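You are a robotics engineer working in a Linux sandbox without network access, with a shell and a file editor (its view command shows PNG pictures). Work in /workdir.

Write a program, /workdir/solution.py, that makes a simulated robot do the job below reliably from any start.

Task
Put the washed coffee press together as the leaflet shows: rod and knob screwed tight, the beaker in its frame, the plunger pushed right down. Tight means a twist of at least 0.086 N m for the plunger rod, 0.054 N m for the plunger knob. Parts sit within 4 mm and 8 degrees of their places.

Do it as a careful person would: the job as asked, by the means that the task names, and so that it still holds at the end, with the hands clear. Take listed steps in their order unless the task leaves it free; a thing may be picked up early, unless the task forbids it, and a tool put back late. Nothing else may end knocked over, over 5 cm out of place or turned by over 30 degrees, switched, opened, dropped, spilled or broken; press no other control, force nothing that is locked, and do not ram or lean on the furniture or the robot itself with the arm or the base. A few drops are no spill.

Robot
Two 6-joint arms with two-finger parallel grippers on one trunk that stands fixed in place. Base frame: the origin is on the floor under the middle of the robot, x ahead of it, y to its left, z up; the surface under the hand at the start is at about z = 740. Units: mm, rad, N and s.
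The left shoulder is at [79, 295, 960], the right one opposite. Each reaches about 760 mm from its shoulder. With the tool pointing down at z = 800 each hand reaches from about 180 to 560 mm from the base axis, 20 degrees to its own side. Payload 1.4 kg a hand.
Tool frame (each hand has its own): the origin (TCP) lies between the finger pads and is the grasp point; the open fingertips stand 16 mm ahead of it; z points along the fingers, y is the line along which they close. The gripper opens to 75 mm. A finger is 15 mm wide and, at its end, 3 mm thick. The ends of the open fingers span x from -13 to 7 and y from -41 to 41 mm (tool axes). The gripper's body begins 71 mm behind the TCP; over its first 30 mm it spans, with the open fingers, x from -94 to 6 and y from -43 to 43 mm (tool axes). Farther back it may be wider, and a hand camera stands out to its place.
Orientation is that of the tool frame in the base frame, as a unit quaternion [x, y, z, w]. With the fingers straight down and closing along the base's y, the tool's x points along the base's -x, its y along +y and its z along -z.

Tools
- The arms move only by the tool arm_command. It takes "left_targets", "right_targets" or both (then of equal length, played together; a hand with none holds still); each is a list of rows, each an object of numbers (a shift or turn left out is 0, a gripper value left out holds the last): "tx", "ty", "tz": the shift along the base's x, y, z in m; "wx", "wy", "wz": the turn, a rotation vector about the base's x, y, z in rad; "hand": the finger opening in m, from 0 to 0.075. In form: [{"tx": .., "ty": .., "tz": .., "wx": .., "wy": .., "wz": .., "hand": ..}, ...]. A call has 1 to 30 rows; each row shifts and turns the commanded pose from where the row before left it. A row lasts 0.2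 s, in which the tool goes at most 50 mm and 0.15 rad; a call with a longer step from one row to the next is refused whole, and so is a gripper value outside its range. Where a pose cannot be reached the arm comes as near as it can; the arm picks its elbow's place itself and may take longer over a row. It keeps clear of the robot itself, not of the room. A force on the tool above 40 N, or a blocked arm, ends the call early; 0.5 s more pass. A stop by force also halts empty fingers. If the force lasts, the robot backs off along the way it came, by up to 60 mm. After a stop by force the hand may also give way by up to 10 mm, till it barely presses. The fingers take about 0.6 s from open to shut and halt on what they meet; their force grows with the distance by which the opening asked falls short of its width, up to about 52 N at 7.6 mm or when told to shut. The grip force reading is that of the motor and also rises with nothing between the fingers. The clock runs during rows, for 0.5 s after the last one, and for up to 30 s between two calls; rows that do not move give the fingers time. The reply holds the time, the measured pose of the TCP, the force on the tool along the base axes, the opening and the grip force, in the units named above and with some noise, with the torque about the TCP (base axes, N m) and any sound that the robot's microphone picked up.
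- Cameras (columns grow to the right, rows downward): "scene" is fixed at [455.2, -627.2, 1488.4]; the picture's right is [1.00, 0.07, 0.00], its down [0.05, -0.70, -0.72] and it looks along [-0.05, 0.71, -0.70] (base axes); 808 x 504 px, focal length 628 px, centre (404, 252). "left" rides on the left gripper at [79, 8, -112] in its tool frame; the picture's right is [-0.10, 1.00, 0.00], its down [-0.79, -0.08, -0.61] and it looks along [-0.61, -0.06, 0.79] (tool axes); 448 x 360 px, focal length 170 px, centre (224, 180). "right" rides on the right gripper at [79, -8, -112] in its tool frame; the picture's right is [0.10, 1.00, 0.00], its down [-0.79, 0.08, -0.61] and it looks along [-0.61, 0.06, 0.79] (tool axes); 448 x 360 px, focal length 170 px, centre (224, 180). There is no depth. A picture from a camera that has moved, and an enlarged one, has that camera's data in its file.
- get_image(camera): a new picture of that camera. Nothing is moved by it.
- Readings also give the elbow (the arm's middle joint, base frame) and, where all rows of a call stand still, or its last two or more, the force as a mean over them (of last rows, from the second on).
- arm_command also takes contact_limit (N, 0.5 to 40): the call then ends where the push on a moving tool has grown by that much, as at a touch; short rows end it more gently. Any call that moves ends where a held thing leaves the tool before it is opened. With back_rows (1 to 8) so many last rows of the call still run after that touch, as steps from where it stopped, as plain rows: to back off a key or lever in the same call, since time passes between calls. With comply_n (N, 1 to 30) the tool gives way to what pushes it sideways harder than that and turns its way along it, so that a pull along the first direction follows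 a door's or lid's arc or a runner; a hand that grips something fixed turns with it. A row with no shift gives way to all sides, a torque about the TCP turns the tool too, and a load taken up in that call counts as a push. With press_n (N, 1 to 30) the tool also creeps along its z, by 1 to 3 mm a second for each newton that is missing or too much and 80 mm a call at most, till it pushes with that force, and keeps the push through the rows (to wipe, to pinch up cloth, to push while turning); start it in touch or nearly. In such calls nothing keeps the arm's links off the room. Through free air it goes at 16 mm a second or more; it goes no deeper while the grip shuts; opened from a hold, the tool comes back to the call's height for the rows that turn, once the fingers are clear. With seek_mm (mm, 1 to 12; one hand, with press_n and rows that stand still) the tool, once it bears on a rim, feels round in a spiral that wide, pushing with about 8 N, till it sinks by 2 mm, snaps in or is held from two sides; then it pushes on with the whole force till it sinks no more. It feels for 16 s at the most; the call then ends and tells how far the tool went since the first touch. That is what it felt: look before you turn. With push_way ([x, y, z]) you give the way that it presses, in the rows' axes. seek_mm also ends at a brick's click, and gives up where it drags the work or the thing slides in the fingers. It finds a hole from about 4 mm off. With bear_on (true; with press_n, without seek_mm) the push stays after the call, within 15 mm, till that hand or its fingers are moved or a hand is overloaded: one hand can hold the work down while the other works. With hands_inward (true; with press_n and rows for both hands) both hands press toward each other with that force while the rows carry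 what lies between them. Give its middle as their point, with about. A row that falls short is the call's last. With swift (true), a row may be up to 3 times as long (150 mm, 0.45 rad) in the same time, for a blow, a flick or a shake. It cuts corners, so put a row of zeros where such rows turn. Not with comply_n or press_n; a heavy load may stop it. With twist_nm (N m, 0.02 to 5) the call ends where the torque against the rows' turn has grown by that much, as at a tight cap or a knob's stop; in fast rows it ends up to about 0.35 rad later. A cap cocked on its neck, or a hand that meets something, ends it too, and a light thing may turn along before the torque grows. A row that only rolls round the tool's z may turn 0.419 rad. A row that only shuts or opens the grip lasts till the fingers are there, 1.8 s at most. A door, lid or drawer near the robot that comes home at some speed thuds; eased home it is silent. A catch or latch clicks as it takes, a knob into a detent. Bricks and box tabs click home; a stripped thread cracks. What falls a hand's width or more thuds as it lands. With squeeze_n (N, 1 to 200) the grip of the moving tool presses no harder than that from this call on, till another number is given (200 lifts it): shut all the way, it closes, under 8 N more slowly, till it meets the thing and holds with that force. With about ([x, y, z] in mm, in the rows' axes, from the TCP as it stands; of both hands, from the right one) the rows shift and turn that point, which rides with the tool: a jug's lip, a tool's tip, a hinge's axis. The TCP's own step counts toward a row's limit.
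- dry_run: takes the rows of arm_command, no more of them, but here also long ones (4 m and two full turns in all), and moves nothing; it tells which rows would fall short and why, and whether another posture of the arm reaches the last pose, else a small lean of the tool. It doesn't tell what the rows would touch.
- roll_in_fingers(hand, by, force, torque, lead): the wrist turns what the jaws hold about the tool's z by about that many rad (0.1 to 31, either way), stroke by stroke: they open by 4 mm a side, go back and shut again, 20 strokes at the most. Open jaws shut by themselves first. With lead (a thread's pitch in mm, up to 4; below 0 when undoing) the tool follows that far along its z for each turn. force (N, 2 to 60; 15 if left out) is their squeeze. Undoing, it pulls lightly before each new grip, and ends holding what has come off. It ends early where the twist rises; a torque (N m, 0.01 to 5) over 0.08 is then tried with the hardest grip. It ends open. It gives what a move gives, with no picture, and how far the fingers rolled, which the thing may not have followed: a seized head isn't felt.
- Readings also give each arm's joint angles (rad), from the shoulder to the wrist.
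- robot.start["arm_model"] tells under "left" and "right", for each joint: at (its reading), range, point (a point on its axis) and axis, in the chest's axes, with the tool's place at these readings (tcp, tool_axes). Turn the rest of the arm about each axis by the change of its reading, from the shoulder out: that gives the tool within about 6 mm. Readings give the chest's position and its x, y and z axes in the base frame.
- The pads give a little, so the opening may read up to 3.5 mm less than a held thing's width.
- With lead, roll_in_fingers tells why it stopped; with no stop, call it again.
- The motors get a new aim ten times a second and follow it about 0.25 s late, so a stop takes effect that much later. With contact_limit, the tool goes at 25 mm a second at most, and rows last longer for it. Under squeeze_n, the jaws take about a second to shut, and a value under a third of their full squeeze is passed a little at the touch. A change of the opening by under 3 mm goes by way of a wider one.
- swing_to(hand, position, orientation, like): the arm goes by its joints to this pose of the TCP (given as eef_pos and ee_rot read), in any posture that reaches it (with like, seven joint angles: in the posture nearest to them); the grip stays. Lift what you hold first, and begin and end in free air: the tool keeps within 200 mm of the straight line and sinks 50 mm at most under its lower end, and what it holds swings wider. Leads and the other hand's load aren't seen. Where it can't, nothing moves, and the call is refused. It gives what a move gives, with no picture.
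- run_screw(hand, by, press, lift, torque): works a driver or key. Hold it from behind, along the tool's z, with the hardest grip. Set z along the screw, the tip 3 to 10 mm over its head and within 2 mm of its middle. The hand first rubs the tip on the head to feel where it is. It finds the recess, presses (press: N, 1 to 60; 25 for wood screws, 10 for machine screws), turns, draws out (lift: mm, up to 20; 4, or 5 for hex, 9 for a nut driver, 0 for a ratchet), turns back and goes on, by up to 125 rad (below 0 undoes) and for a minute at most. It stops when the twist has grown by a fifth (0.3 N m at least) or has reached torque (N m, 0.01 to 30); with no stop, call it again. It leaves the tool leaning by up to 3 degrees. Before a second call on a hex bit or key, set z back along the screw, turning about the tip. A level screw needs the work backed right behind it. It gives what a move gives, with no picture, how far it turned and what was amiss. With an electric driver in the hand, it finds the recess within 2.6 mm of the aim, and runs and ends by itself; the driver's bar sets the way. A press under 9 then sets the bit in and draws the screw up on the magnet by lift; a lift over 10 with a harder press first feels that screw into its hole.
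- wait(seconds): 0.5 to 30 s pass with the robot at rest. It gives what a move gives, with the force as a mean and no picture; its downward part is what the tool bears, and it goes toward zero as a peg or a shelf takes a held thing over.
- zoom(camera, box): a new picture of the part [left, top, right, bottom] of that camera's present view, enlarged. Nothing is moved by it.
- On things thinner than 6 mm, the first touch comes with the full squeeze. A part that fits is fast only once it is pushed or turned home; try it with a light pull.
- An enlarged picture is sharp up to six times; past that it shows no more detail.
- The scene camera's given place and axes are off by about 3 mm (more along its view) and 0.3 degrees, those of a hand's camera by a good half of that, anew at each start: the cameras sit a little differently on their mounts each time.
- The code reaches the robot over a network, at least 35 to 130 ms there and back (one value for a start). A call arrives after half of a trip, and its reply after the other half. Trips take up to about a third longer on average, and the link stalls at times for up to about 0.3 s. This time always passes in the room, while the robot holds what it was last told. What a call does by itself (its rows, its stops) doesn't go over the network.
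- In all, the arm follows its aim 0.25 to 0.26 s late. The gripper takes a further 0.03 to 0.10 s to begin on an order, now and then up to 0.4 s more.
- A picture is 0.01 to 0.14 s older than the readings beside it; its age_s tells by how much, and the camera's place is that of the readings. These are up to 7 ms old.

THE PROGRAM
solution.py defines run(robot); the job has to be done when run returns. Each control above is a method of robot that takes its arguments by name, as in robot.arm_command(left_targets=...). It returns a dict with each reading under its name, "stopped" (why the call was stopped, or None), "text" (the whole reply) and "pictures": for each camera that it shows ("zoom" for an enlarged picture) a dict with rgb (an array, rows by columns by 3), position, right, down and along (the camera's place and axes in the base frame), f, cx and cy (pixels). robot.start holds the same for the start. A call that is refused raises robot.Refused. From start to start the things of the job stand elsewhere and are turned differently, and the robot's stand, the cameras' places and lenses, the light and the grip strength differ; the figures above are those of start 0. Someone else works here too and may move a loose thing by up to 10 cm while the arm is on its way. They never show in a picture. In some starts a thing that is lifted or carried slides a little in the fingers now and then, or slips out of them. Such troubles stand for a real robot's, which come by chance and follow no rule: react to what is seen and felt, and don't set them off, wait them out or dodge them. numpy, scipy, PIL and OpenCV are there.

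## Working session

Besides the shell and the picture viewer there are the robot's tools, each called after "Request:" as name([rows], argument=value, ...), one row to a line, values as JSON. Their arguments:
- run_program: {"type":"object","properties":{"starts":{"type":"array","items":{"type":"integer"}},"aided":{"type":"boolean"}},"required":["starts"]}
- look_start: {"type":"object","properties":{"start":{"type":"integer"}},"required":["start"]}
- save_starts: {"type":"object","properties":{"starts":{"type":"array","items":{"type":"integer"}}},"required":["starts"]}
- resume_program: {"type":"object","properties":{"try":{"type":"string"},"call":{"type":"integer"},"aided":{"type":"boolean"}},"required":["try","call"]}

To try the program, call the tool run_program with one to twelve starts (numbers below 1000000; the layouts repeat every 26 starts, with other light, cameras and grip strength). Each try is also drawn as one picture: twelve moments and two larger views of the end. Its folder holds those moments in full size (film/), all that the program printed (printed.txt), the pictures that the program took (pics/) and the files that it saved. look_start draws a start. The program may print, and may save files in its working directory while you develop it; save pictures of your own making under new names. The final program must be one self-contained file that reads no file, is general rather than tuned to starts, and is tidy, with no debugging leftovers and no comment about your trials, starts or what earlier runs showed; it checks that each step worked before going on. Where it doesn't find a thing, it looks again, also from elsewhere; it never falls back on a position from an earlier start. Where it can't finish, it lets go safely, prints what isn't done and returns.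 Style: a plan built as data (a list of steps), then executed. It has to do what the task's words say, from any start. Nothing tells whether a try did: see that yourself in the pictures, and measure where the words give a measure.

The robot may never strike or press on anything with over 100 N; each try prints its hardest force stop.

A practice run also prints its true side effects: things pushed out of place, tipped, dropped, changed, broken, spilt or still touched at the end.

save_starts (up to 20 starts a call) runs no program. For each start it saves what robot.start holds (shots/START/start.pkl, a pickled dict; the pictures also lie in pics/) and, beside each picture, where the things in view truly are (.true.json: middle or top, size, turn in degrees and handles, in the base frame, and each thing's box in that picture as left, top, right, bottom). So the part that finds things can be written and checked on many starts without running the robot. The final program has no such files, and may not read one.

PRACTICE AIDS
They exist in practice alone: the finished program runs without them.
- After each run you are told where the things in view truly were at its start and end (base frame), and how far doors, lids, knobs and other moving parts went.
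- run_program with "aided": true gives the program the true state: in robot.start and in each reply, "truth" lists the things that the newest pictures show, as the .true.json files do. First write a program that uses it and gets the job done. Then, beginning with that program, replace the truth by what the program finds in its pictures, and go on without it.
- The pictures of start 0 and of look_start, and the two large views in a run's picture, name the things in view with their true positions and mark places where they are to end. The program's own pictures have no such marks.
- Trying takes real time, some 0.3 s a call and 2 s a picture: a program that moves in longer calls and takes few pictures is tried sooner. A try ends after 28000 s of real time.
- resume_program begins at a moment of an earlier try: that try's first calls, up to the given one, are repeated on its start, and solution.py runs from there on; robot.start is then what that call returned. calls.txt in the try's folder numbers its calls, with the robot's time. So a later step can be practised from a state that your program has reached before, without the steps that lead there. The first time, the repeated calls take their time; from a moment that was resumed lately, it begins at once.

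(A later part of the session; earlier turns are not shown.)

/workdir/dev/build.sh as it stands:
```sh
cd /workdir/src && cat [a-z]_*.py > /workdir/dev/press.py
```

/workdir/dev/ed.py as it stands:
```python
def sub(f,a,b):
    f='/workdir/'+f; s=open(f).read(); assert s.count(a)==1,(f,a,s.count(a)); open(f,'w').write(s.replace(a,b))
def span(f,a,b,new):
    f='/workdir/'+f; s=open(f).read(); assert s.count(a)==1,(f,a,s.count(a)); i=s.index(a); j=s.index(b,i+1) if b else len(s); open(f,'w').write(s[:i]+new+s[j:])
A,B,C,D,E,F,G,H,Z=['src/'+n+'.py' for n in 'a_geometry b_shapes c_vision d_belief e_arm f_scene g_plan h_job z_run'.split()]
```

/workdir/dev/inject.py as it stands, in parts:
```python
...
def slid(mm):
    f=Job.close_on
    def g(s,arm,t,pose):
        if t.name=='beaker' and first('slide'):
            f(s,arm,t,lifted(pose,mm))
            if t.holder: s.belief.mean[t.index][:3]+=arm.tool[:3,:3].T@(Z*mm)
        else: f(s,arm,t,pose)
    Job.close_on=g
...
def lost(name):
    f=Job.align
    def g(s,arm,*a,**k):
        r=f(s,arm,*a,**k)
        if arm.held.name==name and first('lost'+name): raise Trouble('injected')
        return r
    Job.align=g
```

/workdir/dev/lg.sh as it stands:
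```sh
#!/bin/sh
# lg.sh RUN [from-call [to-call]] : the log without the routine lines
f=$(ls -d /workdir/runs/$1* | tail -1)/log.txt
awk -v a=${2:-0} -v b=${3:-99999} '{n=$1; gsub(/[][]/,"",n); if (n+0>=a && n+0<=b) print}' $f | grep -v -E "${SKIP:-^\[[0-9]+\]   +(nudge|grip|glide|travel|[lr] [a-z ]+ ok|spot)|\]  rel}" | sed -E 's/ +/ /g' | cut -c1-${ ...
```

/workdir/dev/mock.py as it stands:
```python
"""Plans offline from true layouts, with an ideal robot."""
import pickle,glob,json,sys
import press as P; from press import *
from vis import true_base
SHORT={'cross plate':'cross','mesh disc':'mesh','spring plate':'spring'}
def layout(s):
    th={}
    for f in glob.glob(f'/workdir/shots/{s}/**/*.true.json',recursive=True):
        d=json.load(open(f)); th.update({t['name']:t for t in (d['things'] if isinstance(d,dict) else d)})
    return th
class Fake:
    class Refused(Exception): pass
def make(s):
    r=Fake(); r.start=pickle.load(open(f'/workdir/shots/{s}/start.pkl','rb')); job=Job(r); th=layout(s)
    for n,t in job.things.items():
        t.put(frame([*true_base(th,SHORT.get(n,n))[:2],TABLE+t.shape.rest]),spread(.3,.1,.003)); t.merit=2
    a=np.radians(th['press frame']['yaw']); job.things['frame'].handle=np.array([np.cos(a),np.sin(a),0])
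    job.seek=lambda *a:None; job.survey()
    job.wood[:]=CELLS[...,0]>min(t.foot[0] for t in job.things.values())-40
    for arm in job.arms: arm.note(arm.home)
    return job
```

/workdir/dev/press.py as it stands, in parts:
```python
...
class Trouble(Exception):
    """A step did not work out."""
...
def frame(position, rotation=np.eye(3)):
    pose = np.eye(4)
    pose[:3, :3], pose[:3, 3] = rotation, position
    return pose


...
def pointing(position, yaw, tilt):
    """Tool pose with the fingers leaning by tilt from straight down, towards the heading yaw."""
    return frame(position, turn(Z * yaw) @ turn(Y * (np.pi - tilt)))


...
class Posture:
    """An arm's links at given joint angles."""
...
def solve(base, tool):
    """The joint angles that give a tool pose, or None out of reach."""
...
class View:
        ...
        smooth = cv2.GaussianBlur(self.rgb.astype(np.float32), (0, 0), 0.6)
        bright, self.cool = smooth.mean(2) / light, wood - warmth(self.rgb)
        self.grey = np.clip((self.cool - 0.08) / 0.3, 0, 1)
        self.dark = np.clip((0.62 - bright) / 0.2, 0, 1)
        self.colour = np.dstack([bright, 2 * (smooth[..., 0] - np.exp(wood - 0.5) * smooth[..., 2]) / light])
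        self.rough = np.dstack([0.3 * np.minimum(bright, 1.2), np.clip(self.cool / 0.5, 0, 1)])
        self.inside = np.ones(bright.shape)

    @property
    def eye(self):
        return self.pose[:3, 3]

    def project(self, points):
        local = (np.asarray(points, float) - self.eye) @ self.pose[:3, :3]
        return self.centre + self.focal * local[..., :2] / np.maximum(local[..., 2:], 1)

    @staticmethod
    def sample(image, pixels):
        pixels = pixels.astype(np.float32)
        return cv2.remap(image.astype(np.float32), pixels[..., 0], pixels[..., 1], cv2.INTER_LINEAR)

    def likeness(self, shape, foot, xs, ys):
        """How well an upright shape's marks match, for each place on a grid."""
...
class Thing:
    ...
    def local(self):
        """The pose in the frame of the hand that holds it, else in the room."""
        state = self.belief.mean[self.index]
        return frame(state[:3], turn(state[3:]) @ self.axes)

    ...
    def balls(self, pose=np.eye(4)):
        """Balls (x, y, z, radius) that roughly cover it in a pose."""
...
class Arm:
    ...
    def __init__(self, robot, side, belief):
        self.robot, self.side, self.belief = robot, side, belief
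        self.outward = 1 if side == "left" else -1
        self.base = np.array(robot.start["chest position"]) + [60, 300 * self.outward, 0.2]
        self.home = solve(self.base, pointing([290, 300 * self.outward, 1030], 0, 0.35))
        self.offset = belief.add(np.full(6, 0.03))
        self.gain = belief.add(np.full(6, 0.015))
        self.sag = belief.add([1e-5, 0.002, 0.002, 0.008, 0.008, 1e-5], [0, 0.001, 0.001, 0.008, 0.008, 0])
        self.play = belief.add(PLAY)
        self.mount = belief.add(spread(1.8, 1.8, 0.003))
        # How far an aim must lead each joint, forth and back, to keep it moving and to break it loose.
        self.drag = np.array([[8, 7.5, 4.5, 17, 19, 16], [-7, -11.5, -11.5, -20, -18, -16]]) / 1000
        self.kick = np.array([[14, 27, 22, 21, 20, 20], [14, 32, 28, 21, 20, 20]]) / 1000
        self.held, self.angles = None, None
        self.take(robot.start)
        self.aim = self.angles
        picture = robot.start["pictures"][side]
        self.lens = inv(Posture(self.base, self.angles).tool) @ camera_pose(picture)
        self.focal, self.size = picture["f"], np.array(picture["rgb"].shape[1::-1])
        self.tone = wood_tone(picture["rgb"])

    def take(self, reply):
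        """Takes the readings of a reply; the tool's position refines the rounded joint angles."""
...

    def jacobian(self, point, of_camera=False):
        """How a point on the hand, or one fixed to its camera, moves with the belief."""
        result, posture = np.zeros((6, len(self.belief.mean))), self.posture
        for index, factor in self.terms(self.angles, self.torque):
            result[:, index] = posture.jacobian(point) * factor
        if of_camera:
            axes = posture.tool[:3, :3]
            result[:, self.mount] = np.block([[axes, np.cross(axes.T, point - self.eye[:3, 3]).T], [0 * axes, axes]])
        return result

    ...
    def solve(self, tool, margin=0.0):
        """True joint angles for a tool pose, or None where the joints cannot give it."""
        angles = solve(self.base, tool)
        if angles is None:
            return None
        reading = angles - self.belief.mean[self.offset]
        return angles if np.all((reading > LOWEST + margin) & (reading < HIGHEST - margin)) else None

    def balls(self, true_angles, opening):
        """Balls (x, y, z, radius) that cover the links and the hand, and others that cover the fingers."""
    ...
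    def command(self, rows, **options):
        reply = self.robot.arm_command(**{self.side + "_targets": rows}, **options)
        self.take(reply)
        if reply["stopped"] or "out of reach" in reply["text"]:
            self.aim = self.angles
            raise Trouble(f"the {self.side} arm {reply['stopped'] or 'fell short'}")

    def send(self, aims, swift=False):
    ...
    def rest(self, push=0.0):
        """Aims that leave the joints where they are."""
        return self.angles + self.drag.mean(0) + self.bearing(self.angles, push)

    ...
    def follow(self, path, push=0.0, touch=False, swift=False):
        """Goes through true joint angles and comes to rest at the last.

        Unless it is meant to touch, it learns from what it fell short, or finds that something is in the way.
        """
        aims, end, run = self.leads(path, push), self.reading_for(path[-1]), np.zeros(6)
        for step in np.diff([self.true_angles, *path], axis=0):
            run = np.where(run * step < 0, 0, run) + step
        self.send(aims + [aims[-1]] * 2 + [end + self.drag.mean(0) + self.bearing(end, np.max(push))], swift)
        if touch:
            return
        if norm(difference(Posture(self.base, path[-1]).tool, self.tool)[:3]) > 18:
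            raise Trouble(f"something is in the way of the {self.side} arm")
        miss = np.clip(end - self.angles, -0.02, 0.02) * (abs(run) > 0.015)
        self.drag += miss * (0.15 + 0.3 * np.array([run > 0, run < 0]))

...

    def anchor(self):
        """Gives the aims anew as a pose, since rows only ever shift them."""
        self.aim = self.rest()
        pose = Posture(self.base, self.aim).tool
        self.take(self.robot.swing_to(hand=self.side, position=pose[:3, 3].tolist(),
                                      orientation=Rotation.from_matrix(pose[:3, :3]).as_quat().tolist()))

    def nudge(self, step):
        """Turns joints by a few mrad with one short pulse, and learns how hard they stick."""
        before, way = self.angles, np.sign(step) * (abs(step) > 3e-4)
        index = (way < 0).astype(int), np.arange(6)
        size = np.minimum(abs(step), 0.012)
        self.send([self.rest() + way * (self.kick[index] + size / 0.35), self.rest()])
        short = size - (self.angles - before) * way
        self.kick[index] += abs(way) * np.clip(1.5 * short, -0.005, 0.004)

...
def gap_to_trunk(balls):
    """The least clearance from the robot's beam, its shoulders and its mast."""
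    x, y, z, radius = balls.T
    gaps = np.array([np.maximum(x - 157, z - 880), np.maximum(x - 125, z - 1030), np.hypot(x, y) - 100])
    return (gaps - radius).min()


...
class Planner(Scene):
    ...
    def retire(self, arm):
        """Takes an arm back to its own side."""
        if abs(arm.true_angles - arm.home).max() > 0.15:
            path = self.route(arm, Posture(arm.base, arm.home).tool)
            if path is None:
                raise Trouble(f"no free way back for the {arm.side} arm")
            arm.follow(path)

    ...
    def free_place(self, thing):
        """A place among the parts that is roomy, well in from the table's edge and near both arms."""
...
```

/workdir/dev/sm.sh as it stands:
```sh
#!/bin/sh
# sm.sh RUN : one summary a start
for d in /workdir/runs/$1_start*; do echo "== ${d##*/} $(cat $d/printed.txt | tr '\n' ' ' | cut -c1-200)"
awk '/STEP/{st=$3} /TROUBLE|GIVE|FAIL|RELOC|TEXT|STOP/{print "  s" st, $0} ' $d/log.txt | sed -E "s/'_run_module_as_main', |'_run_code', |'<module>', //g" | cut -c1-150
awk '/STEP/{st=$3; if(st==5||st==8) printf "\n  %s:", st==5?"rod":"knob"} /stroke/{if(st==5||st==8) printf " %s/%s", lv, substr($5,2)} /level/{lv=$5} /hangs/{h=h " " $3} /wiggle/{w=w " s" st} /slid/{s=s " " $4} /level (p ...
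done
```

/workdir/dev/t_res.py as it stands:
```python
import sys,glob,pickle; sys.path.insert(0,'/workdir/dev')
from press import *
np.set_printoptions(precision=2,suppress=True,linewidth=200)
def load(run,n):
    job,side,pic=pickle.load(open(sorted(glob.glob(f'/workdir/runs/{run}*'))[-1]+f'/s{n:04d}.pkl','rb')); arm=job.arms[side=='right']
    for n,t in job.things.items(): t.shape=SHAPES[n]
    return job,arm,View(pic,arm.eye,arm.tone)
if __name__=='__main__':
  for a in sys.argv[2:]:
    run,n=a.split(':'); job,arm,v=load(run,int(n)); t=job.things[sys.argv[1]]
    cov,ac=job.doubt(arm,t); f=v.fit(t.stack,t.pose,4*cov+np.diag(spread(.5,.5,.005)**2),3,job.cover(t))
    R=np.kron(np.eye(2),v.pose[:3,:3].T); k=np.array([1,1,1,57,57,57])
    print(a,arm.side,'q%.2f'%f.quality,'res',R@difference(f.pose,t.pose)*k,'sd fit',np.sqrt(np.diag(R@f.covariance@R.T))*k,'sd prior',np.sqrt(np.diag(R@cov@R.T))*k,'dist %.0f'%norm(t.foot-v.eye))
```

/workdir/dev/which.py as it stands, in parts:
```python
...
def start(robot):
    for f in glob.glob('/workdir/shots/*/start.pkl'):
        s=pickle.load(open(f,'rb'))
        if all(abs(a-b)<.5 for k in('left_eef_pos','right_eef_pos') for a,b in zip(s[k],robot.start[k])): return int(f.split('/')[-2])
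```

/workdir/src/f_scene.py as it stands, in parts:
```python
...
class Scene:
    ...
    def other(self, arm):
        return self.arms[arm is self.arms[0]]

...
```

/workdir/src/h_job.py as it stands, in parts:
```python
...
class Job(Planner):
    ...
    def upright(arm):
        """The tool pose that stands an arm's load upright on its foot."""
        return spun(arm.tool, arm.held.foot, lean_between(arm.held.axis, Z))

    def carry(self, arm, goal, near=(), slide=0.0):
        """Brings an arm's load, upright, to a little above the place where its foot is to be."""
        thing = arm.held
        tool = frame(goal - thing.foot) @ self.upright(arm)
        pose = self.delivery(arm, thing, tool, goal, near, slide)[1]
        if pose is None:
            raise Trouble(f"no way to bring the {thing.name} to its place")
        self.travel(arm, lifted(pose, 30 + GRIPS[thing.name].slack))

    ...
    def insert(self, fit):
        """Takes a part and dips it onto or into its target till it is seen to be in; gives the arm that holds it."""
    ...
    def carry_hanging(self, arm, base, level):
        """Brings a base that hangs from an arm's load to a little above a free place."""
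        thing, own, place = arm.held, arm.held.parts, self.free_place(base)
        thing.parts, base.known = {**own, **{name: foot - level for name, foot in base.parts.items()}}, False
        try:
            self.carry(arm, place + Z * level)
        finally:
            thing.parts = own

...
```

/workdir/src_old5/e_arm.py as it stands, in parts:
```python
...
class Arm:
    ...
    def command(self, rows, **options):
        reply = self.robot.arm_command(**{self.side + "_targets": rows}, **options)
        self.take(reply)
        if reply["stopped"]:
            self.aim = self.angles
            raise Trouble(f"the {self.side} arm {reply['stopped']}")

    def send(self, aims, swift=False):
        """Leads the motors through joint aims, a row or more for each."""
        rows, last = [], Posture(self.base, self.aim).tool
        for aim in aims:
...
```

```bash
cd /workdir; for s in 105 109 111 115; do echo == $s; grep -E "INJECT|TROUBLE|hangs|refit beaker|STOP|TEXT" runs/041_start$s/log.txt | sed -E "s/'_run_module_as_main', |'_run_code', |'<module>', //g" | cut -c1-140 | head -12; done;  n=$(grep "STEP 10" runs/041_start109/log.txt | tr -d '[]' | cut -d' ' -f1); SKIP='nudge|spot' dev/lg.sh 041_start109 $n $((n+55))
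```

```text
== 105
[165] INJECT hangs
[165] TROUBLE the rod has not caught the thread ['start_thread']
[205] hangs True [ 2.1 -0.1 12.2]
[308] TROUBLE the lid is not where it was ['stack', 'insert', 'present', 'pick', 'relocate']
[435] hangs True [  1.1   0.7 152. ]
[571] INJECT slide
== 109
[177] hangs True [ 0.6 -0.1 11.9]
[384] hangs True [  1.3   0.2 151.6]
[535] INJECT slide
[581] INJECT lostbeaker
[581] TROUBLE injected ['stack', 'insert', '<lambda>', 'dip']
[593]   TEXT left hand out of reach, approached as far as the arm can: row 29 (row 29: the arm would meet the other arm; short by 36.0 mm an
[593] TROUBLE the left arm fell short ['stack', 'set_down', 'carry', 'travel', 'follow', 'send', 'command']
[595] TROUBLE something is in the way of the left arm ['stack', 'insert', 'present', 'carry', 'travel', 'follow']
[602] TROUBLE something is in the way of the left arm ['recover', 'seek', 'retire', 'follow']
[604] TROUBLE something is in the way of the left arm ['stack', 'set_down', 'carry', 'travel', 'follow']
[605] TROUBLE something is in the way of the left arm ['stack', 'insert', 'present', 'carry', 'travel', 'follow']
[612] TROUBLE something is in the way of the left arm ['recover', 'seek', 'retire', 'follow']
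== 111
[169] hangs True [ 0.7  0.4 12.3]
[357] hangs True [  0.2  -0.1 151.8]
[499] INJECT slide
[550] INJECT lostbeaker
[550] TROUBLE injected ['stack', 'insert', '<lambda>', 'dip']
[562]   TEXT left hand out of reach, approached as far as the arm can: row 27 (row 27: the arm would meet the other arm; short by 21.0 mm an
[562] TROUBLE the left arm fell short ['stack', 'set_down', 'carry', 'travel', 'follow', 'send', 'command']
[564] TROUBLE something is in the way of the left arm ['stack', 'insert', 'present', 'carry', 'travel', 'follow']
[571] TROUBLE something is in the way of the left arm ['recover', 'seek', 'retire', 'follow']
[573] TROUBLE something is in the way of the left arm ['stack', 'set_down', 'carry', 'travel', 'follow']
[574] TROUBLE something is in the way of the left arm ['stack', 'insert', 'present', 'carry', 'travel', 'follow']
[581]   TEXT left hand out of reach, approached as far as the arm can: row 1 (row 1: the arm is stretched; short by 6.0 mm and 0.017 rad)
== 115
[198] INJECT hangs
[198] TROUBLE the rod has not caught the thread ['start_thread']
[238] hangs True [-0.6  0.3 12.7]
[426] hangs True [  0.7  -1.5 151.7]
[576] INJECT slide
[528] r beaker ok q0.43 n218 s1.4 sd1.6 [-0. -0.1 -0. ]
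[528] r plunge ok q0.65 n90 s0.4 sd0.9 [-0. 0. 0.2]
[528] level plunger True 0.7 [ 410.7 -282.4]
[528] STEP 10 stand the beaker in its frame t 981.7 04:00:36
[528] grasp beaker left tilt 1.22 [-59. 62.1 76.3 -28.2 -0. -0. ]
[531] travel l [ 377.9 -228.1 817.1] miss [-3. -2.1 2.1 -0.2 -0.5 -0.5]
[532] grip l 75.0 -> 75.0
[533] l beaker ok q0.48 n270 s1.5 sd2.5 [0. 0.1 0. ]
[534] glide l miss [-1.3 -1.7 -1.5 0.1 0.1 -0.2]
[535] l beaker ok q0.42 n245 s0.9 sd1.9 [-0. -0.1 -0. ]
[535] INJECT slide
[536] glide l miss [-2.6 0.5 -4.4 0.4 0.2 -0.2]
[537] glide l miss [-1.8 -0.1 -1.4 0.4 0.2 -0.1]
[542] grip l 0 -> 69.0
[543] grip l 75.0 -> 75.0
[544] glide l miss [ 0.7 0.2 1.8 0. -0.3 0.3]
[544] grasp beaker left tilt 1.22 [-58.9 62.1 76.3 -28.2 -0. -0. ]
[546] travel l [ 377.9 -228.1 817. ] miss [-1.8 -2.3 2.7 -0.5 0. -0.1]
[547] grip l 75.0 -> 75.0
[548] l beaker ok q0.49 n268 s1.2 sd2.0 [0. 0.2 0. ]
[549] glide l miss [-0.7 -2. -1.1 0. 0.1 -0.1]
[550] l beaker ok q0.45 n244 s1.0 sd1.8 [-0. 0. 0.]
[551] glide l miss [-1.4 -0.9 -1.5 -0. 0. -0.1]
[553] grip l 0 -> 65.3
[554] glide l miss [ 0.7 -1.8 9. -0.9 -0.6 0.1]
[556] travel l [506.9 -80.9 960.7] miss [ 1.9 -1.5 6.8 -0.9 -1. 0. ]
[557] l beaker ok q0.51 n105 s1.2 sd2.1 [-0. -0.4 -1.4]
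[557] l frame NO - sd2.2 
[559] travel r [ 356.7 -152.2 992.6] miss [-1.5 2.1 -0.1 0.6 -0.2 -0.2]
[560] r frame ok q0.66 n233 s0.9 sd2.6 [ 0.1 0. -0. ]
[561] r beaker ok q0.47 n260 s2.2 sd1.9 [-0.7 0.3 -0.5]
[562] r frame ok q0.64 n171 s0.8 sd0.2 [ 0. 0. -0.]
[562] r beaker ok q0.57 n79 s1.4 sd0.3 [0.3 0.7 0. ]
[563] l frame NO - sd1.2 
[563] l beaker ok q0.53 n78 s1.2 sd0.5 [0.1 0. 0. ]
[563] rel [-3.6 3.3 61.3] lean [-0.6 -1.6]
[564] glide l miss [-1.1 -0.9 0.6 -0.3 -0.1 -0.5]
[565] r frame ok q0.66 n105 s1.3 sd0.2 [ 0. 0. -0.]
[565] r beaker ok q0.61 n86 s1.3 sd1.7 [0.6 1.1 0.2]
[566] l frame ok q0.75 n80 s1.0 sd1.2 [-0. -0.1 0. ]
[566] l beaker ok q0.53 n81 s1.9 sd0.5 [-0. 0. -0.1]
[566] rel [2.7 2. 8.2] lean [-0.2 -0.2]
[573] r frame ok q0.65 n109 s2.7 sd0.2 [ 0. 0. -0.]
[573] r beaker ok q0.57 n84 s1.9 sd1.3 [-1.1 -1. -0.7]
[574] l frame ok q0.74 n102 s1.2 sd0.9 [ 0. 0. -0.]
[574] l beaker ok q0.60 n72 s1.5 sd0.5 [ 0. 0. -0.]
[574] rel [ 1. -2. 10.6] lean [0.5 0.2]
[577] r frame ok q0.66 n108 s2.4 sd0.1 [ 0. 0. -0.]
[577] r beaker ok q0.56 n86 s1.1 sd1.0 [-0.4 -0.2 -0.4]
[578] l frame ok q0.74 n102 s0.9 sd0.8 [ 0. 0. -0.]
[578] l beaker ok q0.57 n72 s1.3 sd0.4 [ 0. 0. -0.]
[578] rel [ 1.5 -1.8 10.8] lean [0.4 0.5]
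[580] r frame ok q0.65 n107 s2.3 sd0.1 [ 0. 0. -0.]
[580] r beaker ok q0.55 n85 s0.9 sd0.6 [-0.1 -0.1 -0.2]
[581] l frame ok q0.73 n102 s1.0 sd0.5 [ 0. 0. -0.]
[581] l beaker ok q0.57 n72 s1.2 sd0.4 [0. 0. 0.]
[581] rel [ 2.1 -1.2 10.8] lean [0.3 0.5]
[581] aligned 10.8
[581] INJECT lostbeaker
[581] TROUBLE injected ['_run_code', '<module>', 'stack', 'insert', '<lambda>', 'dip']
[581] RECOVER
[583] glide l miss [ 0.4 -0.7 4.4 -0.3 -0.5 -0. ]
```

```bash
cd /workdir/dev; python3 - <<'E'
from ed import *
sub(E,'''        if reply["stopped"] or "out of reach" in reply["text"]:
            self.aim = self.angles
            raise Trouble(f"the {self.side} arm {reply['stopped'] or 'fell short'}")
''','''        if reply["stopped"]:
            self.aim = self.angles
            raise Trouble(f"the {self.side} arm {reply['stopped']}")
        if "out of reach" in reply["text"]:
            self.anchor()
            raise Trouble(f"the {self.side} arm fell short")
''')
sub(E,'''> 18:
            raise Trouble(f"something''','''> 18:
            self.anchor()
            raise Trouble(f"something''')
span(E,'''    def anchor(self):''','''    def nudge(''','''    def anchor(self):
        """Gives the aims anew as a pose, since rows only ever shift them."""
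        self.aim = self.rest()
        pose = Posture(self.base, self.aim).tool
        with suppress(self.robot.Refused):
            self.take(self.robot.swing_to(hand=self.side, position=pose[:3, 3].tolist(),
                                          orientation=Rotation.from_matrix(pose[:3, :3]).as_quat().tolist()))

''')
sub(E,'''        self.home = solve(self.base, pointing([290, 300 * self.outward, 1030], 0, 0.35))
''','')
sub(E,'''    def jacobian(self, point, of_camera=False):''','''    @property
    def home(self):
        """True joint angles at which the arm is out of the way, and holds its load upright."""
        tilt = np.arccos(self.held.local[2, 2] * -1) if self.held else 0.35
        return solve(self.base, pointing([230 + 175 * np.sin(tilt), 300 * self.outward, 1030], 0, tilt))

    def jacobian(self, point, of_camera=False):'''.replace("self.held.local[2, 2] * -1","-self.held.local[2, 2]"))
sub(H,'''        thing = arm.held
        self.carry(arm, place)
''','''        thing = arm.held
        self.retire(self.other(arm))
        self.carry(arm, place)
''')
sub(H,'''self.free_place(base)
        thing.parts, base.known''','''self.free_place(base)
        self.retire(self.other(arm))
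        thing.parts, base.known''')
E
sh build.sh; grep -n "self.carry\|self.travel\|self.retire\|self.post" ../src/h_job.py; python3 - <<'E'
import sys; sys.path.insert(0,'/workdir/dev')
from t_res import *
job,arm,v=load('040_start86',509)
for tilt in (0.1,.35,.7,1.0,1.26,1.5):
    q=solve(arm.base,pointing([230 + 175 * np.sin(tilt), 300, 1030], 0, tilt)); print(tilt,q,arm.solve(Posture(arm.base,q).tool,.05) is not None,gap_to_trunk(np.vstack(arm.balls(q,75)[:2])[6:]))
print(arm.home, arm.held.local[2,2])
E
```

```text
74:                self.retire(self.other(arm))
75:                self.travel(arm, pointing([x, y * arm.outward, z], yaw * arm.outward, tilt))
145:            self.retire(self.other(arm))
146:            self.travel(arm, lifted(pose, *grip.clear(55)))
202:        self.travel(arm, lifted(pose, 30 + GRIPS[thing.name].slack))
214:        self.retire(self.other(arm))
215:        self.carry(arm, place)
272:        self.travel(watcher, self.lookout(watcher, points, [target], across))
278:        self.retire(watcher)
279:        self.carry(arm, target.point(fit.mouth - fit.entry), [target], fit.slide)
281:        self.post(watcher, target, fit.mouth, target.foot - arm.eye[:3, 3])
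337:                self.retire(self.other(watcher))
338:                self.post(watcher, base, fit.seat + thing.height / 2)
369:        self.retire(self.other(arm))
372:            self.carry(arm, place + Z * level)
437:            self.carry_hanging(arm, base, level)
441:            self.retire(self.other(arm))
463:        self.retire(self.other(arm))
464:        self.travel(arm, lifted(pose, 40))
510:            self.retire(arm)
0.1 [-0.   -0.22  1.81  1.45 -0.   -0.  ] False 89.99450949614152
0.35 [-0.   -0.29  1.87  1.21 -0.   -0.  ] True 62.67880056681702
0.7 [-0.   -0.42  2.07  0.79 -0.   -0.  ] True 48.608358317225196
1.0 [-0.   -0.53  2.31  0.36 -0.   -0.  ] True 77.52962653227908
1.26 [-0.   -0.6   2.54 -0.06 -0.   -0.  ] True 77.31861751099336
1.5 [-0.   -0.6   2.76 -0.53 -0.   -0.  ] True 22.873782316255983
[-0.   -0.58  2.46  0.08 -0.   -0.  ] -0.38424154779969605
```

```bash
cd /workdir/dev; python3 - <<'E'
from ed import *
sub(E,"tilt = np.arccos(-self.held.local[2, 2]) if self.held else 0.35","tilt = np.clip(np.arccos(-self.held.local[2, 2]) if self.held else 0, 0.35, 1.3)")
sub(H,'''        self.retire(self.other(arm))
        self.carry(arm, place)
''','''        self.carry(arm, place)
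''')
sub(H,'''        self.retire(self.other(arm))
        thing.parts, base.known''','''        thing.parts, base.known''')
sub(H,'''        self.retire(watcher)
        self.carry(''','''        self.carry(''')
sub(H,'''        thing = arm.held
        tool = frame(goal - thing.foot) @ self.upright(arm)
''','''        thing = arm.held
        self.retire(self.other(arm))
        tool = frame(goal - thing.foot) @ self.upright(arm)
''')
E
sh build.sh; cat > ../solution.py <<'E'
import sys; sys.path.insert(0,'/workdir/dev')
import harness as H, hooks, inject as I
def run(robot):
    k=int(robot.start['left_eef_pos'][0]*10)%2
    I.slid(22)
    I.lost('beaker')
    for n in (('mesh disc','rod','plunger') if k else ('spring plate','lid','knob')): I.lost(n)
    H.run(robot)
E
cd ..; python3 dev/sim.py '[0]' '[1,5]'
```

```text
1/0 9s cr:r0.26 [405, 411] me:l0.26 sp:l0.40 ro:l0.55 sw3.0 li:r0.55 kn:r0.26 sw3.0 pl:r0.55 be:r1.22
5/0 10s cr:r0.26 [438, 360] me:l0.26 sp:l0.40 ro:l0.40 sw3.0 li:r0.55 kn:r0.26 sw3.0 pl:r0.55 be:l1.22
2 of 2
```

Request:
run_program(starts=[109,110,113,115])

```text
start 109: the program ran to its end; ended at 2415 s after 1273 calls; force stops 0; side effects: none; picture: runs/042_start109/film.png
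truly, at the start (base frame, mm): cross plate middle [378.0, -125.0, 749.0], turned -112.0 degrees; mesh disc middle [351.0, 108.0, 759.0], turned -97.0 degrees; spring plate middle [445.0, 96.0, 760.0], turned -97.0 degrees; press lid middle [550.0, -265.0, 759.0], turned -90.0 degrees; glass beaker middle [425.0, -286.0, 799.0], turned -107.0 degrees; press frame middle [501.0, -120.0, 793.0], turned -109.0 degrees; plunger rod middle [525.0, 85.0, 822.0], turned 173.0 degrees; plunger knob middle [282.0, -234.0, 752.0], turned -18.0 degrees; drying board middle [431.0, 97.0, 749.0], turned -97.0 degrees; pizza box lid flap middle [435.0, 277.0, 741.0], turned to 0.0 degrees (shut 90.0, open 0.0); tea towel middle [386.0, -507.0, 757.0]; pizza box right lid wing middle [326.0, 387.0, 741.0], turned to 0.0 degrees (shut 90.0, open 0.0)
truly, at the end (base frame, mm): cross plate middle [549.0, -169.0, 771.0], turned 20.0 degrees; mesh disc middle [546.0, -163.0, 771.0], turned -154.0 degrees; spring plate middle [547.0, -165.0, 771.0], turned -154.0 degrees; press lid middle [578.0, -229.0, 774.0], turned -151.0 degrees; glass beaker middle [394.0, -289.0, 799.0], turned -97.0 degrees; press frame middle [527.0, -176.0, 767.0], turned -153.0 degrees; plunger rod middle [581.0, -234.0, 772.0], turned -157.0 degrees; plunger knob middle [615.0, -304.0, 774.0], turned -154.0 degrees; pizza box right lid wing middle [326.0, 387.0, 741.0], turned to 0.0 degrees (shut 90.0, open 0.0); pizza box lid flap middle [435.0, 277.0, 741.0], turned to 0.0 degrees (shut 90.0, open 0.0); pizza box lid middle [435.0, 391.0, 741.0], turned to 0.0 degrees (shut 90.0, open 0.0); tea towel middle [386.0, -507.0, 757.0]; pizza box right back ear middle [317.0, 510.0, 741.0], turned to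 0.0 degrees (shut 90.0, open 0.0); drying board middle [430.0, 97.0, 749.0], turned -98.0 degrees; pizza box back wall middle [435.0, 509.0, 741.0], turned to -0.0 degrees (shut 90.0, open 0.0); pizza box left lid wing middle [544.0, 387.0, 741.0], turned to 0.0 degrees (shut 90.0, open 0.0)
truly, parts that move: pizza box lid flap turns from 90 (shut) to 0 (open) degrees: 0 at the start, 0 to 0 on the way, 0 at the end; pizza box right lid wing turns from 90 (shut) to 0 (open) degrees: 0 at the start, 0 to 0 on the way, 0 at the end; pizza box lid turns from 90 (shut) to 0 (open) degrees: 0 at the start, 0 to 0 on the way, 0 at the end; pizza box left lid wing turns from 90 (shut) to 0 (open) degrees: 0 at the start, 0 to 0 on the way, 0 at the end; pizza box right back ear turns from 90 (shut) to 0 (open) degrees: 0 at the start, 0 to 0 on the way, 0 at the end; pizza box back wall turns from 90 (shut) to 0 (open) degrees: -0 at the start, -0 to -0 on the way, -0 at the end; pizza box right side turns from 90 (shut) to 0 (open) degrees: 0 at the start, 0 to 0 on the way, 0 at the end; pizza box left back ear turns from 90 (shut) to 0 (open) degrees: 0 at the start, 0 to 0 on the way, 0 at the end
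[1272] step 10 the beaker is not seen to be down on the frame

start 110: the program ran to its end; ended at 1440 s after 841 calls; force stops 0; side effects: none; picture: runs/042_start110/film.png
truly, at the start (base frame, mm): cross plate middle [387.0, -87.0, 749.0], turned -26.0 degrees; mesh disc middle [342.0, 64.0, 759.0], turned -84.0 degrees; spring plate middle [436.0, 74.0, 760.0], turned -84.0 degrees; press lid middle [346.0, -229.0, 759.0], turned 143.0 degrees; glass beaker middle [492.0, -310.0, 799.0], turned 55.0 degrees; press frame middle [485.0, -119.0, 793.0], turned -88.0 degrees; plunger rod middle [516.0, 81.0, 822.0], turned -174.0 degrees; plunger knob middle [344.0, -322.0, 752.0], turned 110.0 degrees; pizza box right back ear middle [317.0, 460.0, 741.0], turned to 0.0 degrees (shut 90.0, open 0.0); pizza box right lid wing middle [326.0, 338.0, 741.0], turned to 0.0 degrees (shut 90.0, open 0.0); pizza box back wall middle [435.0, 459.0, 741.0], turned to -0.0 degrees (shut 90.0, open 0.0); pizza box right side middle [317.0, 581.0, 741.0], turned to 0.0 degrees (shut 90.0, open 0.0); pizza box lid middle [435.0, 341.0, 741.0], turned to 0.0 degrees (shut 90.0, open 0.0); pizza box middle [435.0, 581.0, 741.0], turned -180.0 degrees; pizza box lid flap middle [435.0, 228.0, 741.0], turned to 0.0 degrees (shut 90.0, open 0.0); pizza box left back ear middle [553.0, 460.0, 741.0], turned to 0.0 degrees (shut 90.0, open 0.0)
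truly, at the end (base frame, mm): cross plate middle [480.0, -89.0, 758.0], turned -72.0 degrees; mesh disc middle [479.0, -90.0, 752.0], turned -96.0 degrees; spring plate middle [480.0, -89.0, 754.0], turned -174.0 degrees; press lid middle [480.0, -89.0, 871.0], turned -85.0 degrees; glass beaker middle [480.0, -89.0, 805.0], turned 56.0 degrees; press frame middle [485.0, -111.0, 793.0], turned -76.0 degrees; plunger rod middle [480.0, -89.0, 830.0], turned 95.0 degrees; plunger knob middle [480.0, -89.0, 909.0], turned -54.0 degrees; pizza box right lid wing middle [326.0, 338.0, 741.0], turned to 0.0 degrees (shut 90.0, open 0.0); pizza box lid middle [435.0, 341.0, 741.0], turned to 0.0 degrees (shut 90.0, open 0.0); pizza box right back ear middle [317.0, 460.0, 741.0], turned to 0.0 degrees (shut 90.0, open 0.0); pizza box lid flap middle [435.0, 228.0, 741.0], turned to 0.0 degrees (shut 90.0, open 0.0); pizza box back wall middle [435.0, 459.0, 741.0], turned to -0.0 degrees (shut 90.0, open 0.0); tea towel middle [387.0, -557.0, 757.0]; pizza box left lid wing middle [544.0, 338.0, 741.0], turned to 0.0 degrees (shut 90.0, open 0.0); drying board middle [422.0, 72.0, 749.0], turned -85.0 degrees
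truly, parts that move: pizza box right back ear turns from 90 (shut) to 0 (open) degrees: 0 at the start, 0 to 0 on the way, 0 at the end; pizza box right lid wing turns from 90 (shut) to 0 (open) degrees: 0 at the start, 0 to 0 on the way, 0 at the end; pizza box back wall turns from 90 (shut) to 0 (open) degrees: -0 at the start, -0 to -0 on the way, -0 at the end; pizza box right side turns from 90 (shut) to 0 (open) degrees: 0 at the start, 0 to 0 on the way, 0 at the end; pizza box lid turns from 90 (shut) to 0 (open) degrees: 0 at the start, 0 to 0 on the way, 0 at the end; pizza box lid flap turns from 90 (shut) to 0 (open) degrees: 0 at the start, 0 to 0 on the way, 0 at the end; pizza box left back ear turns from 90 (shut) to 0 (open) degrees: 0 at the start, 0 to 0 on the way, 0 at the end; pizza box left lid wing turns from 90 (shut) to 0 (open) degrees: 0 at the start, 0 to 0 on the way, 0 at the end

start 113: the program ran to its end; ended at 1429 s after 802 calls; force stops 0; side effects: none; picture: runs/042_start113/film.png
truly, at the start (base frame, mm): cross plate middle [497.0, -71.0, 749.0], turned -103.0 degrees; mesh disc middle [356.0, 34.0, 759.0], turned -81.0 degrees; spring plate middle [450.0, 49.0, 760.0], turned -81.0 degrees; press lid middle [381.0, -90.0, 759.0], turned -64.0 degrees; glass beaker middle [309.0, -273.0, 799.0], turned -98.0 degrees; press frame middle [462.0, -249.0, 793.0], turned 116.0 degrees; plunger rod middle [529.0, 61.0, 822.0], turned -171.0 degrees; plunger knob middle [408.0, -371.0, 752.0], turned 105.0 degrees; drying board middle [435.0, 47.0, 749.0], turned -81.0 degrees; pizza box lid flap middle [435.0, 227.0, 741.0], turned to 0.0 degrees (shut 90.0, open 0.0); pizza box right lid wing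 middle [326.0, 337.0, 741.0], turned to 0.0 degrees (shut 90.0, open 0.0); pizza box lid middle [435.0, 341.0, 741.0], turned to 0.0 degrees (shut 90.0, open 0.0); tea towel middle [386.0, -557.0, 757.0]
truly, at the end (base frame, mm): mesh disc middle [467.0, -264.0, 752.0], turned 55.0 degrees; spring plate middle [467.0, -263.0, 754.0], turned 19.0 degrees; press lid middle [467.0, -264.0, 871.0], turned -121.0 degrees; glass beaker middle [467.0, -264.0, 805.0], turned -78.0 degrees; press frame middle [457.0, -246.0, 793.0], turned 119.0 degrees; plunger rod middle [467.0, -264.0, 830.0], turned -72.0 degrees; plunger knob middle [467.0, -264.0, 909.0], turned 105.0 degrees; pizza box right lid wing middle [326.0, 337.0, 741.0], turned to 0.0 degrees (shut 90.0, open 0.0); pizza box lid middle [435.0, 341.0, 741.0], turned to 0.0 degrees (shut 90.0, open 0.0); pizza box lid flap middle [435.0, 227.0, 741.0], turned to 0.0 degrees (shut 90.0, open 0.0); pizza box right back ear middle [317.0, 460.0, 741.0], turned to 0.0 degrees (shut 90.0, open 0.0); pizza box back wall middle [435.0, 459.0, 741.0], turned to -0.0 degrees (shut 90.0, open 0.0); tea towel middle [386.0, -557.0, 757.0]; pizza box left lid wing middle [544.0, 337.0, 741.0], turned to 0.0 degrees (shut 90.0, open 0.0); drying board middle [435.0, 47.0, 749.0], turned -81.0 degrees; pizza box right side middle [317.0, 581.0, 741.0], turned to 0.0 degrees (shut 90.0, open 0.0)
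truly, parts that move: pizza box lid flap turns from 90 (shut) to 0 (open) degrees: 0 at the start, 0 to 0 on the way, 0 at the end; pizza box right lid wing turns from 90 (shut) to 0 (open) degrees: 0 at the start, 0 to 0 on the way, 0 at the end; pizza box lid turns from 90 (shut) to 0 (open) degrees: 0 at the start, 0 to 0 on the way, 0 at the end; pizza box left lid wing turns from 90 (shut) to 0 (open) degrees: 0 at the start, 0 to 0 on the way, 0 at the end; pizza box right back ear turns from 90 (shut) to 0 (open) degrees: 0 at the start, 0 to 0 on the way, 0 at the end; pizza box back wall turns from 90 (shut) to 0 (open) degrees: -0 at the start, -0 to -0 on the way, -0 at the end; pizza box right side turns from 90 (shut) to 0 (open) degrees: 0 at the start, 0 to 0 on the way, 0 at the end; pizza box left back ear turns from 90 (shut) to 0 (open) degrees: 0 at the start, 0 to 0 on the way, 0 at the end

start 115: the program ran to its end; ended at 1451 s after 799 calls; force stops 0; side effects: none; picture: runs/042_start115/film.png
truly, at the start (base frame, mm): cross plate middle [402.0, 51.0, 749.0], turned -89.0 degrees; mesh disc middle [321.0, 215.0, 759.0], turned -107.0 degrees; spring plate middle [411.0, 188.0, 760.0], turned -107.0 degrees; press lid middle [364.0, -47.0, 759.0], turned 75.0 degrees; glass beaker middle [521.0, -210.0, 799.0], turned -159.0 degrees; press frame middle [525.0, -49.0, 793.0], turned 145.0 degrees; plunger rod middle [488.0, 164.0, 822.0], turned 163.0 degrees; plunger knob middle [419.0, -154.0, 752.0], turned 74.0 degrees; tea towel middle [386.0, -407.0, 757.0]; drying board middle [397.0, 192.0, 749.0], turned -107.0 degrees; pizza box lid flap middle [435.0, 377.0, 741.0], turned to 0.0 degrees (shut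 90.0, open 0.0); pizza box right lid wing middle [326.0, 487.0, 741.0], turned to 0.0 degrees (shut 90.0, open 0.0); yellow napkin middle [627.0, -411.0, 755.0]; pizza box lid middle [435.0, 491.0, 741.0], turned to 0.0 degrees (shut 90.0, open 0.0)
truly, at the end (base frame, mm): cross plate middle [537.0, -57.0, 758.0], turned -105.0 degrees; mesh disc middle [537.0, -57.0, 752.0], turned -160.0 degrees; spring plate middle [537.0, -56.0, 754.0], turned -168.0 degrees; press lid middle [537.0, -57.0, 871.0], turned 68.0 degrees; glass beaker middle [537.0, -57.0, 805.0], turned -135.0 degrees; press frame middle [517.0, -48.0, 793.0], turned 154.0 degrees; plunger rod middle [537.0, -57.0, 830.0], turned 85.0 degrees; plunger knob middle [537.0, -57.0, 909.0], turned 41.0 degrees; tea towel middle [386.0, -407.0, 757.0]; drying board middle [397.0, 192.0, 749.0], turned -107.0 degrees; pizza box lid flap middle [435.0, 377.0, 741.0], turned to 0.0 degrees (shut 90.0, open 0.0); pizza box right lid wing middle [326.0, 487.0, 741.0], turned to 0.0 degrees (shut 90.0, open 0.0); pizza box lid middle [435.0, 491.0, 741.0], turned to 0.0 degrees (shut 90.0, open 0.0); pizza box left lid wing middle [544.0, 487.0, 741.0], turned to 0.0 degrees (shut 90.0, open 0.0); pizza box back wall middle [435.0, 609.0, 741.0], turned to -0.0 degrees (shut 90.0, open 0.0)
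truly, parts that move: pizza box lid flap turns from 90 (shut) to 0 (open) degrees: 0 at the start, 0 to 0 on the way, 0 at the end; pizza box right lid wing turns from 90 (shut) to 0 (open) degrees: 0 at the start, 0 to 0 on the way, 0 at the end; pizza box lid turns from 90 (shut) to 0 (open) degrees: 0 at the start, 0 to 0 on the way, 0 at the end; pizza box left lid wing turns from 90 (shut) to 0 (open) degrees: 0 at the start, 0 to 0 on the way, 0 at the end; pizza box back wall turns from 90 (shut) to 0 (open) degrees: -0 at the start, -0 to -0 on the way, -0 at the end; pizza box right back ear turns from 90 (shut) to 0 (open) degrees: 0 at the start, 0 to 0 on the way, 0 at the end
```

```bash
cd /workdir; dev/sm.sh 042; cat solution.py | head -60; grep -n -E 'INJECT|TROUBLE|refit' runs/042_start109/log.txt | head -60
```

```text
== 042_start109 [1272] step 10 the beaker is not seen to be down on the frame 
  s3 [140] TROUBLE injected ['stack', 'insert', '<lambda>', 'dip']
  s6 [385] TROUBLE injected ['stack', 'insert', '<lambda>', 'dip']
  s7 [484] TROUBLE injected ['start_thread', 'dip']
  s10 [776] TROUBLE injected ['stack', 'insert', '<lambda>', 'dip']
  s10 [816] TROUBLE the beaker is out of the hand ['<lambda>', 'dip', 'align', 'watch', 'check_hold']
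  s10 [819]   TEXT heard: thud
  s10 [909] TROUBLE the beaker is not seen to be down on the frame ['stack', 'confirm']
  s10 [1002] TROUBLE the beaker is not seen to be down on the frame ['stack', 'confirm']
  s10 [1095] TROUBLE the beaker is not seen to be down on the frame ['stack', 'confirm']
  s10 [1188] TROUBLE the beaker is not seen to be down on the frame ['stack', 'confirm']
  s10 [1272] GIVE UP the beaker is not seen to be down on the frame
  rod: 13.4/.07 13.0/.08 12.6/.05 12.2/.08 11.7/.08 11.2/.07 10.7/.08 10.2/.06 9.6/.09 9.1/.09 8.5/.07 8.0/.22 7.7/.22
  knob: 151.5/.08 151.3/.10 151.1/.04 150.9/.08 150.6/.07 150.5/.10 150.2/.08 150.0/.08 149.8/.05 149.6/.09 149.3/.07 149.2/.06 148.9/.06 148.5/.07 148.4/.10 148.1/.09 147.8/.18 147.5/.26
  hangs True False True | wiggle s9 | slid slide 49.8 2.1  | levels 2.4 3.1 11.3 0.7 5.5 5.5 5.5 5.5 5.5 5.5 5.5 5.5 5.5 5.5 5.5 5.5
== 042_start110 
  s3 [108] TROUBLE injected ['stack', 'insert', '<lambda>', 'dip']
  s6 [336] RELOCATE lid
  s6 [357] TROUBLE injected ['stack', 'insert', '<lambda>', 'dip']
  s7 [471] TROUBLE injected ['start_thread', 'dip']
  s10 [750] TROUBLE injected ['stack', 'insert', '<lambda>', 'dip']
  rod: 13.2/.08 13.0/.10 12.6/.09 12.3/.06 11.7/.07 11.2/.07 10.7/.11 10.3/.11 9.9/.08 9.4/.12 8.9/.10 8.3/.23 7.6/.29
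  knob: 150.6/.09 150.4/.07 150.0/.13 149.6/.13 149.3/.06 149.0/.13 148.8/.10 148.6/.10 147.9/.08 147.6/.13 147.2/.07 146.8/.28 146.7/.29
  hangs True False True | wiggle s9 | slid slide 48.5 0.3  4.5 | levels 2.2 3.0 12.2 0.2 8.5 4.7
== 042_start113 
  s1 [53] RELOCATE cross plate
  s2 [109] TROUBLE injected ['stack', 'insert', '<lambda>', 'dip']
  s4 [217] TROUBLE injected ['start_thread', 'dip']
  s9 [619] TROUBLE injected ['sink_plunger', 'insert', '<lambda>', 'dip']
  s10 [724] TROUBLE injected ['stack', 'insert', '<lambda>', 'dip']
  rod: 12.0/.07 11.7/.07 11.3/.04 10.8/.05 10.4/.08 9.9/.03 9.4/.04 8.9/.08 8.4/.07 7.9/.07 7.5/.06 7.0/.20 7.1/.16
  knob: 151.1/.02 151.0/.07 150.8/.05 150.6/.00 150.2/.03 149.9/.05 149.7/.04 149.3/.03 148.8/.02 148.7/.04 148.2/.05 147.9/.03 147.6/.25
  hangs False True True | wiggle s9 | slid slide 50.5 0.6  7.1 | levels 2.3 3.3 11.0 1.0 5.8
== 042_start115 
  s2 [117] TROUBLE injected ['stack', 'insert', '<lambda>', 'dip']
  s4 [262] TROUBLE injected ['start_thread', 'dip']
  s9 [614] TROUBLE injected ['sink_plunger', 'insert', '<lambda>', 'dip']
  s10 [724] TROUBLE injected ['stack', 'insert', '<lambda>', 'dip']
  rod: 13.9/.09 13.9/.06 13.6/.09 13.2/.08 12.7/.06 12.1/.05 11.5/.06 11.0/.10 10.5/.07 10.0/.07 9.5/.07 9.1/.20 8.3/.22 7.5/.22
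  knob: 151.2/.04 150.8/.08 150.6/.07 150.3/.08 150.1/.08 149.7/.07 149.3/.10 149.1/.09 148.9/.06 148.4/.02 148.0/.06 147.6/.30
  hangs False True True | wiggle s9 | slid slide 49.9 -1.0  7.7 | levels 2.3 3.2 13.2 1.4 5.0
import sys; sys.path.insert(0,'/workdir/dev')
import harness as H, hooks, inject as I
def run(robot):
    k=int(robot.start['left_eef_pos'][0]*10)%2
    I.slid(22)
    I.lost('beaker')
    for n in (('mesh disc','rod','plunger') if k else ('spring plate','lid','knob')): I.lost(n)
    H.run(robot)
296:[140] INJECT lostspring plate
297:[140] TROUBLE injected ['stack', 'insert', '<lambda>', 'dip']
613:[385] INJECT lostlid
614:[385] TROUBLE injected ['<module>', 'stack', 'insert', '<lambda>', 'dip']
730:[432]    refit lid True [-0.1  0.1 -5.1]
809:[484] INJECT lostknob
810:[484] TROUBLE injected ['_run_module_as_main', '_run_code', '<module>', 'start_thread', 'dip']
1156:[735] INJECT slide
1211:[776] INJECT lostbeaker
1212:[776] TROUBLE injected ['stack', 'insert', '<lambda>', 'dip']
1245:[814]    refit beaker False [0. 0. 0.]
1248:[815]    refit beaker False [0. 0. 0.]
1252:[816] TROUBLE the beaker is out of the hand ['<lambda>', 'dip', 'align', 'watch', 'check_hold']
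1386:[909] TROUBLE the beaker is not seen to be down on the frame ['_run_module_as_main', '_run_code', '<module>', 'stack', 'confirm']
1487:[1002] TROUBLE the beaker is not seen to be down on the frame ['_run_module_as_main', '_run_code', '<module>', 'stack', 'confirm']
1588:[1095] TROUBLE the beaker is not seen to be down on the frame ['_run_module_as_main', '_run_code', '<module>', 'stack', 'confirm']
1689:[1188] TROUBLE the beaker is not seen to be down on the frame ['_run_module_as_main', '_run_code', '<module>', 'stack', 'confirm']
```

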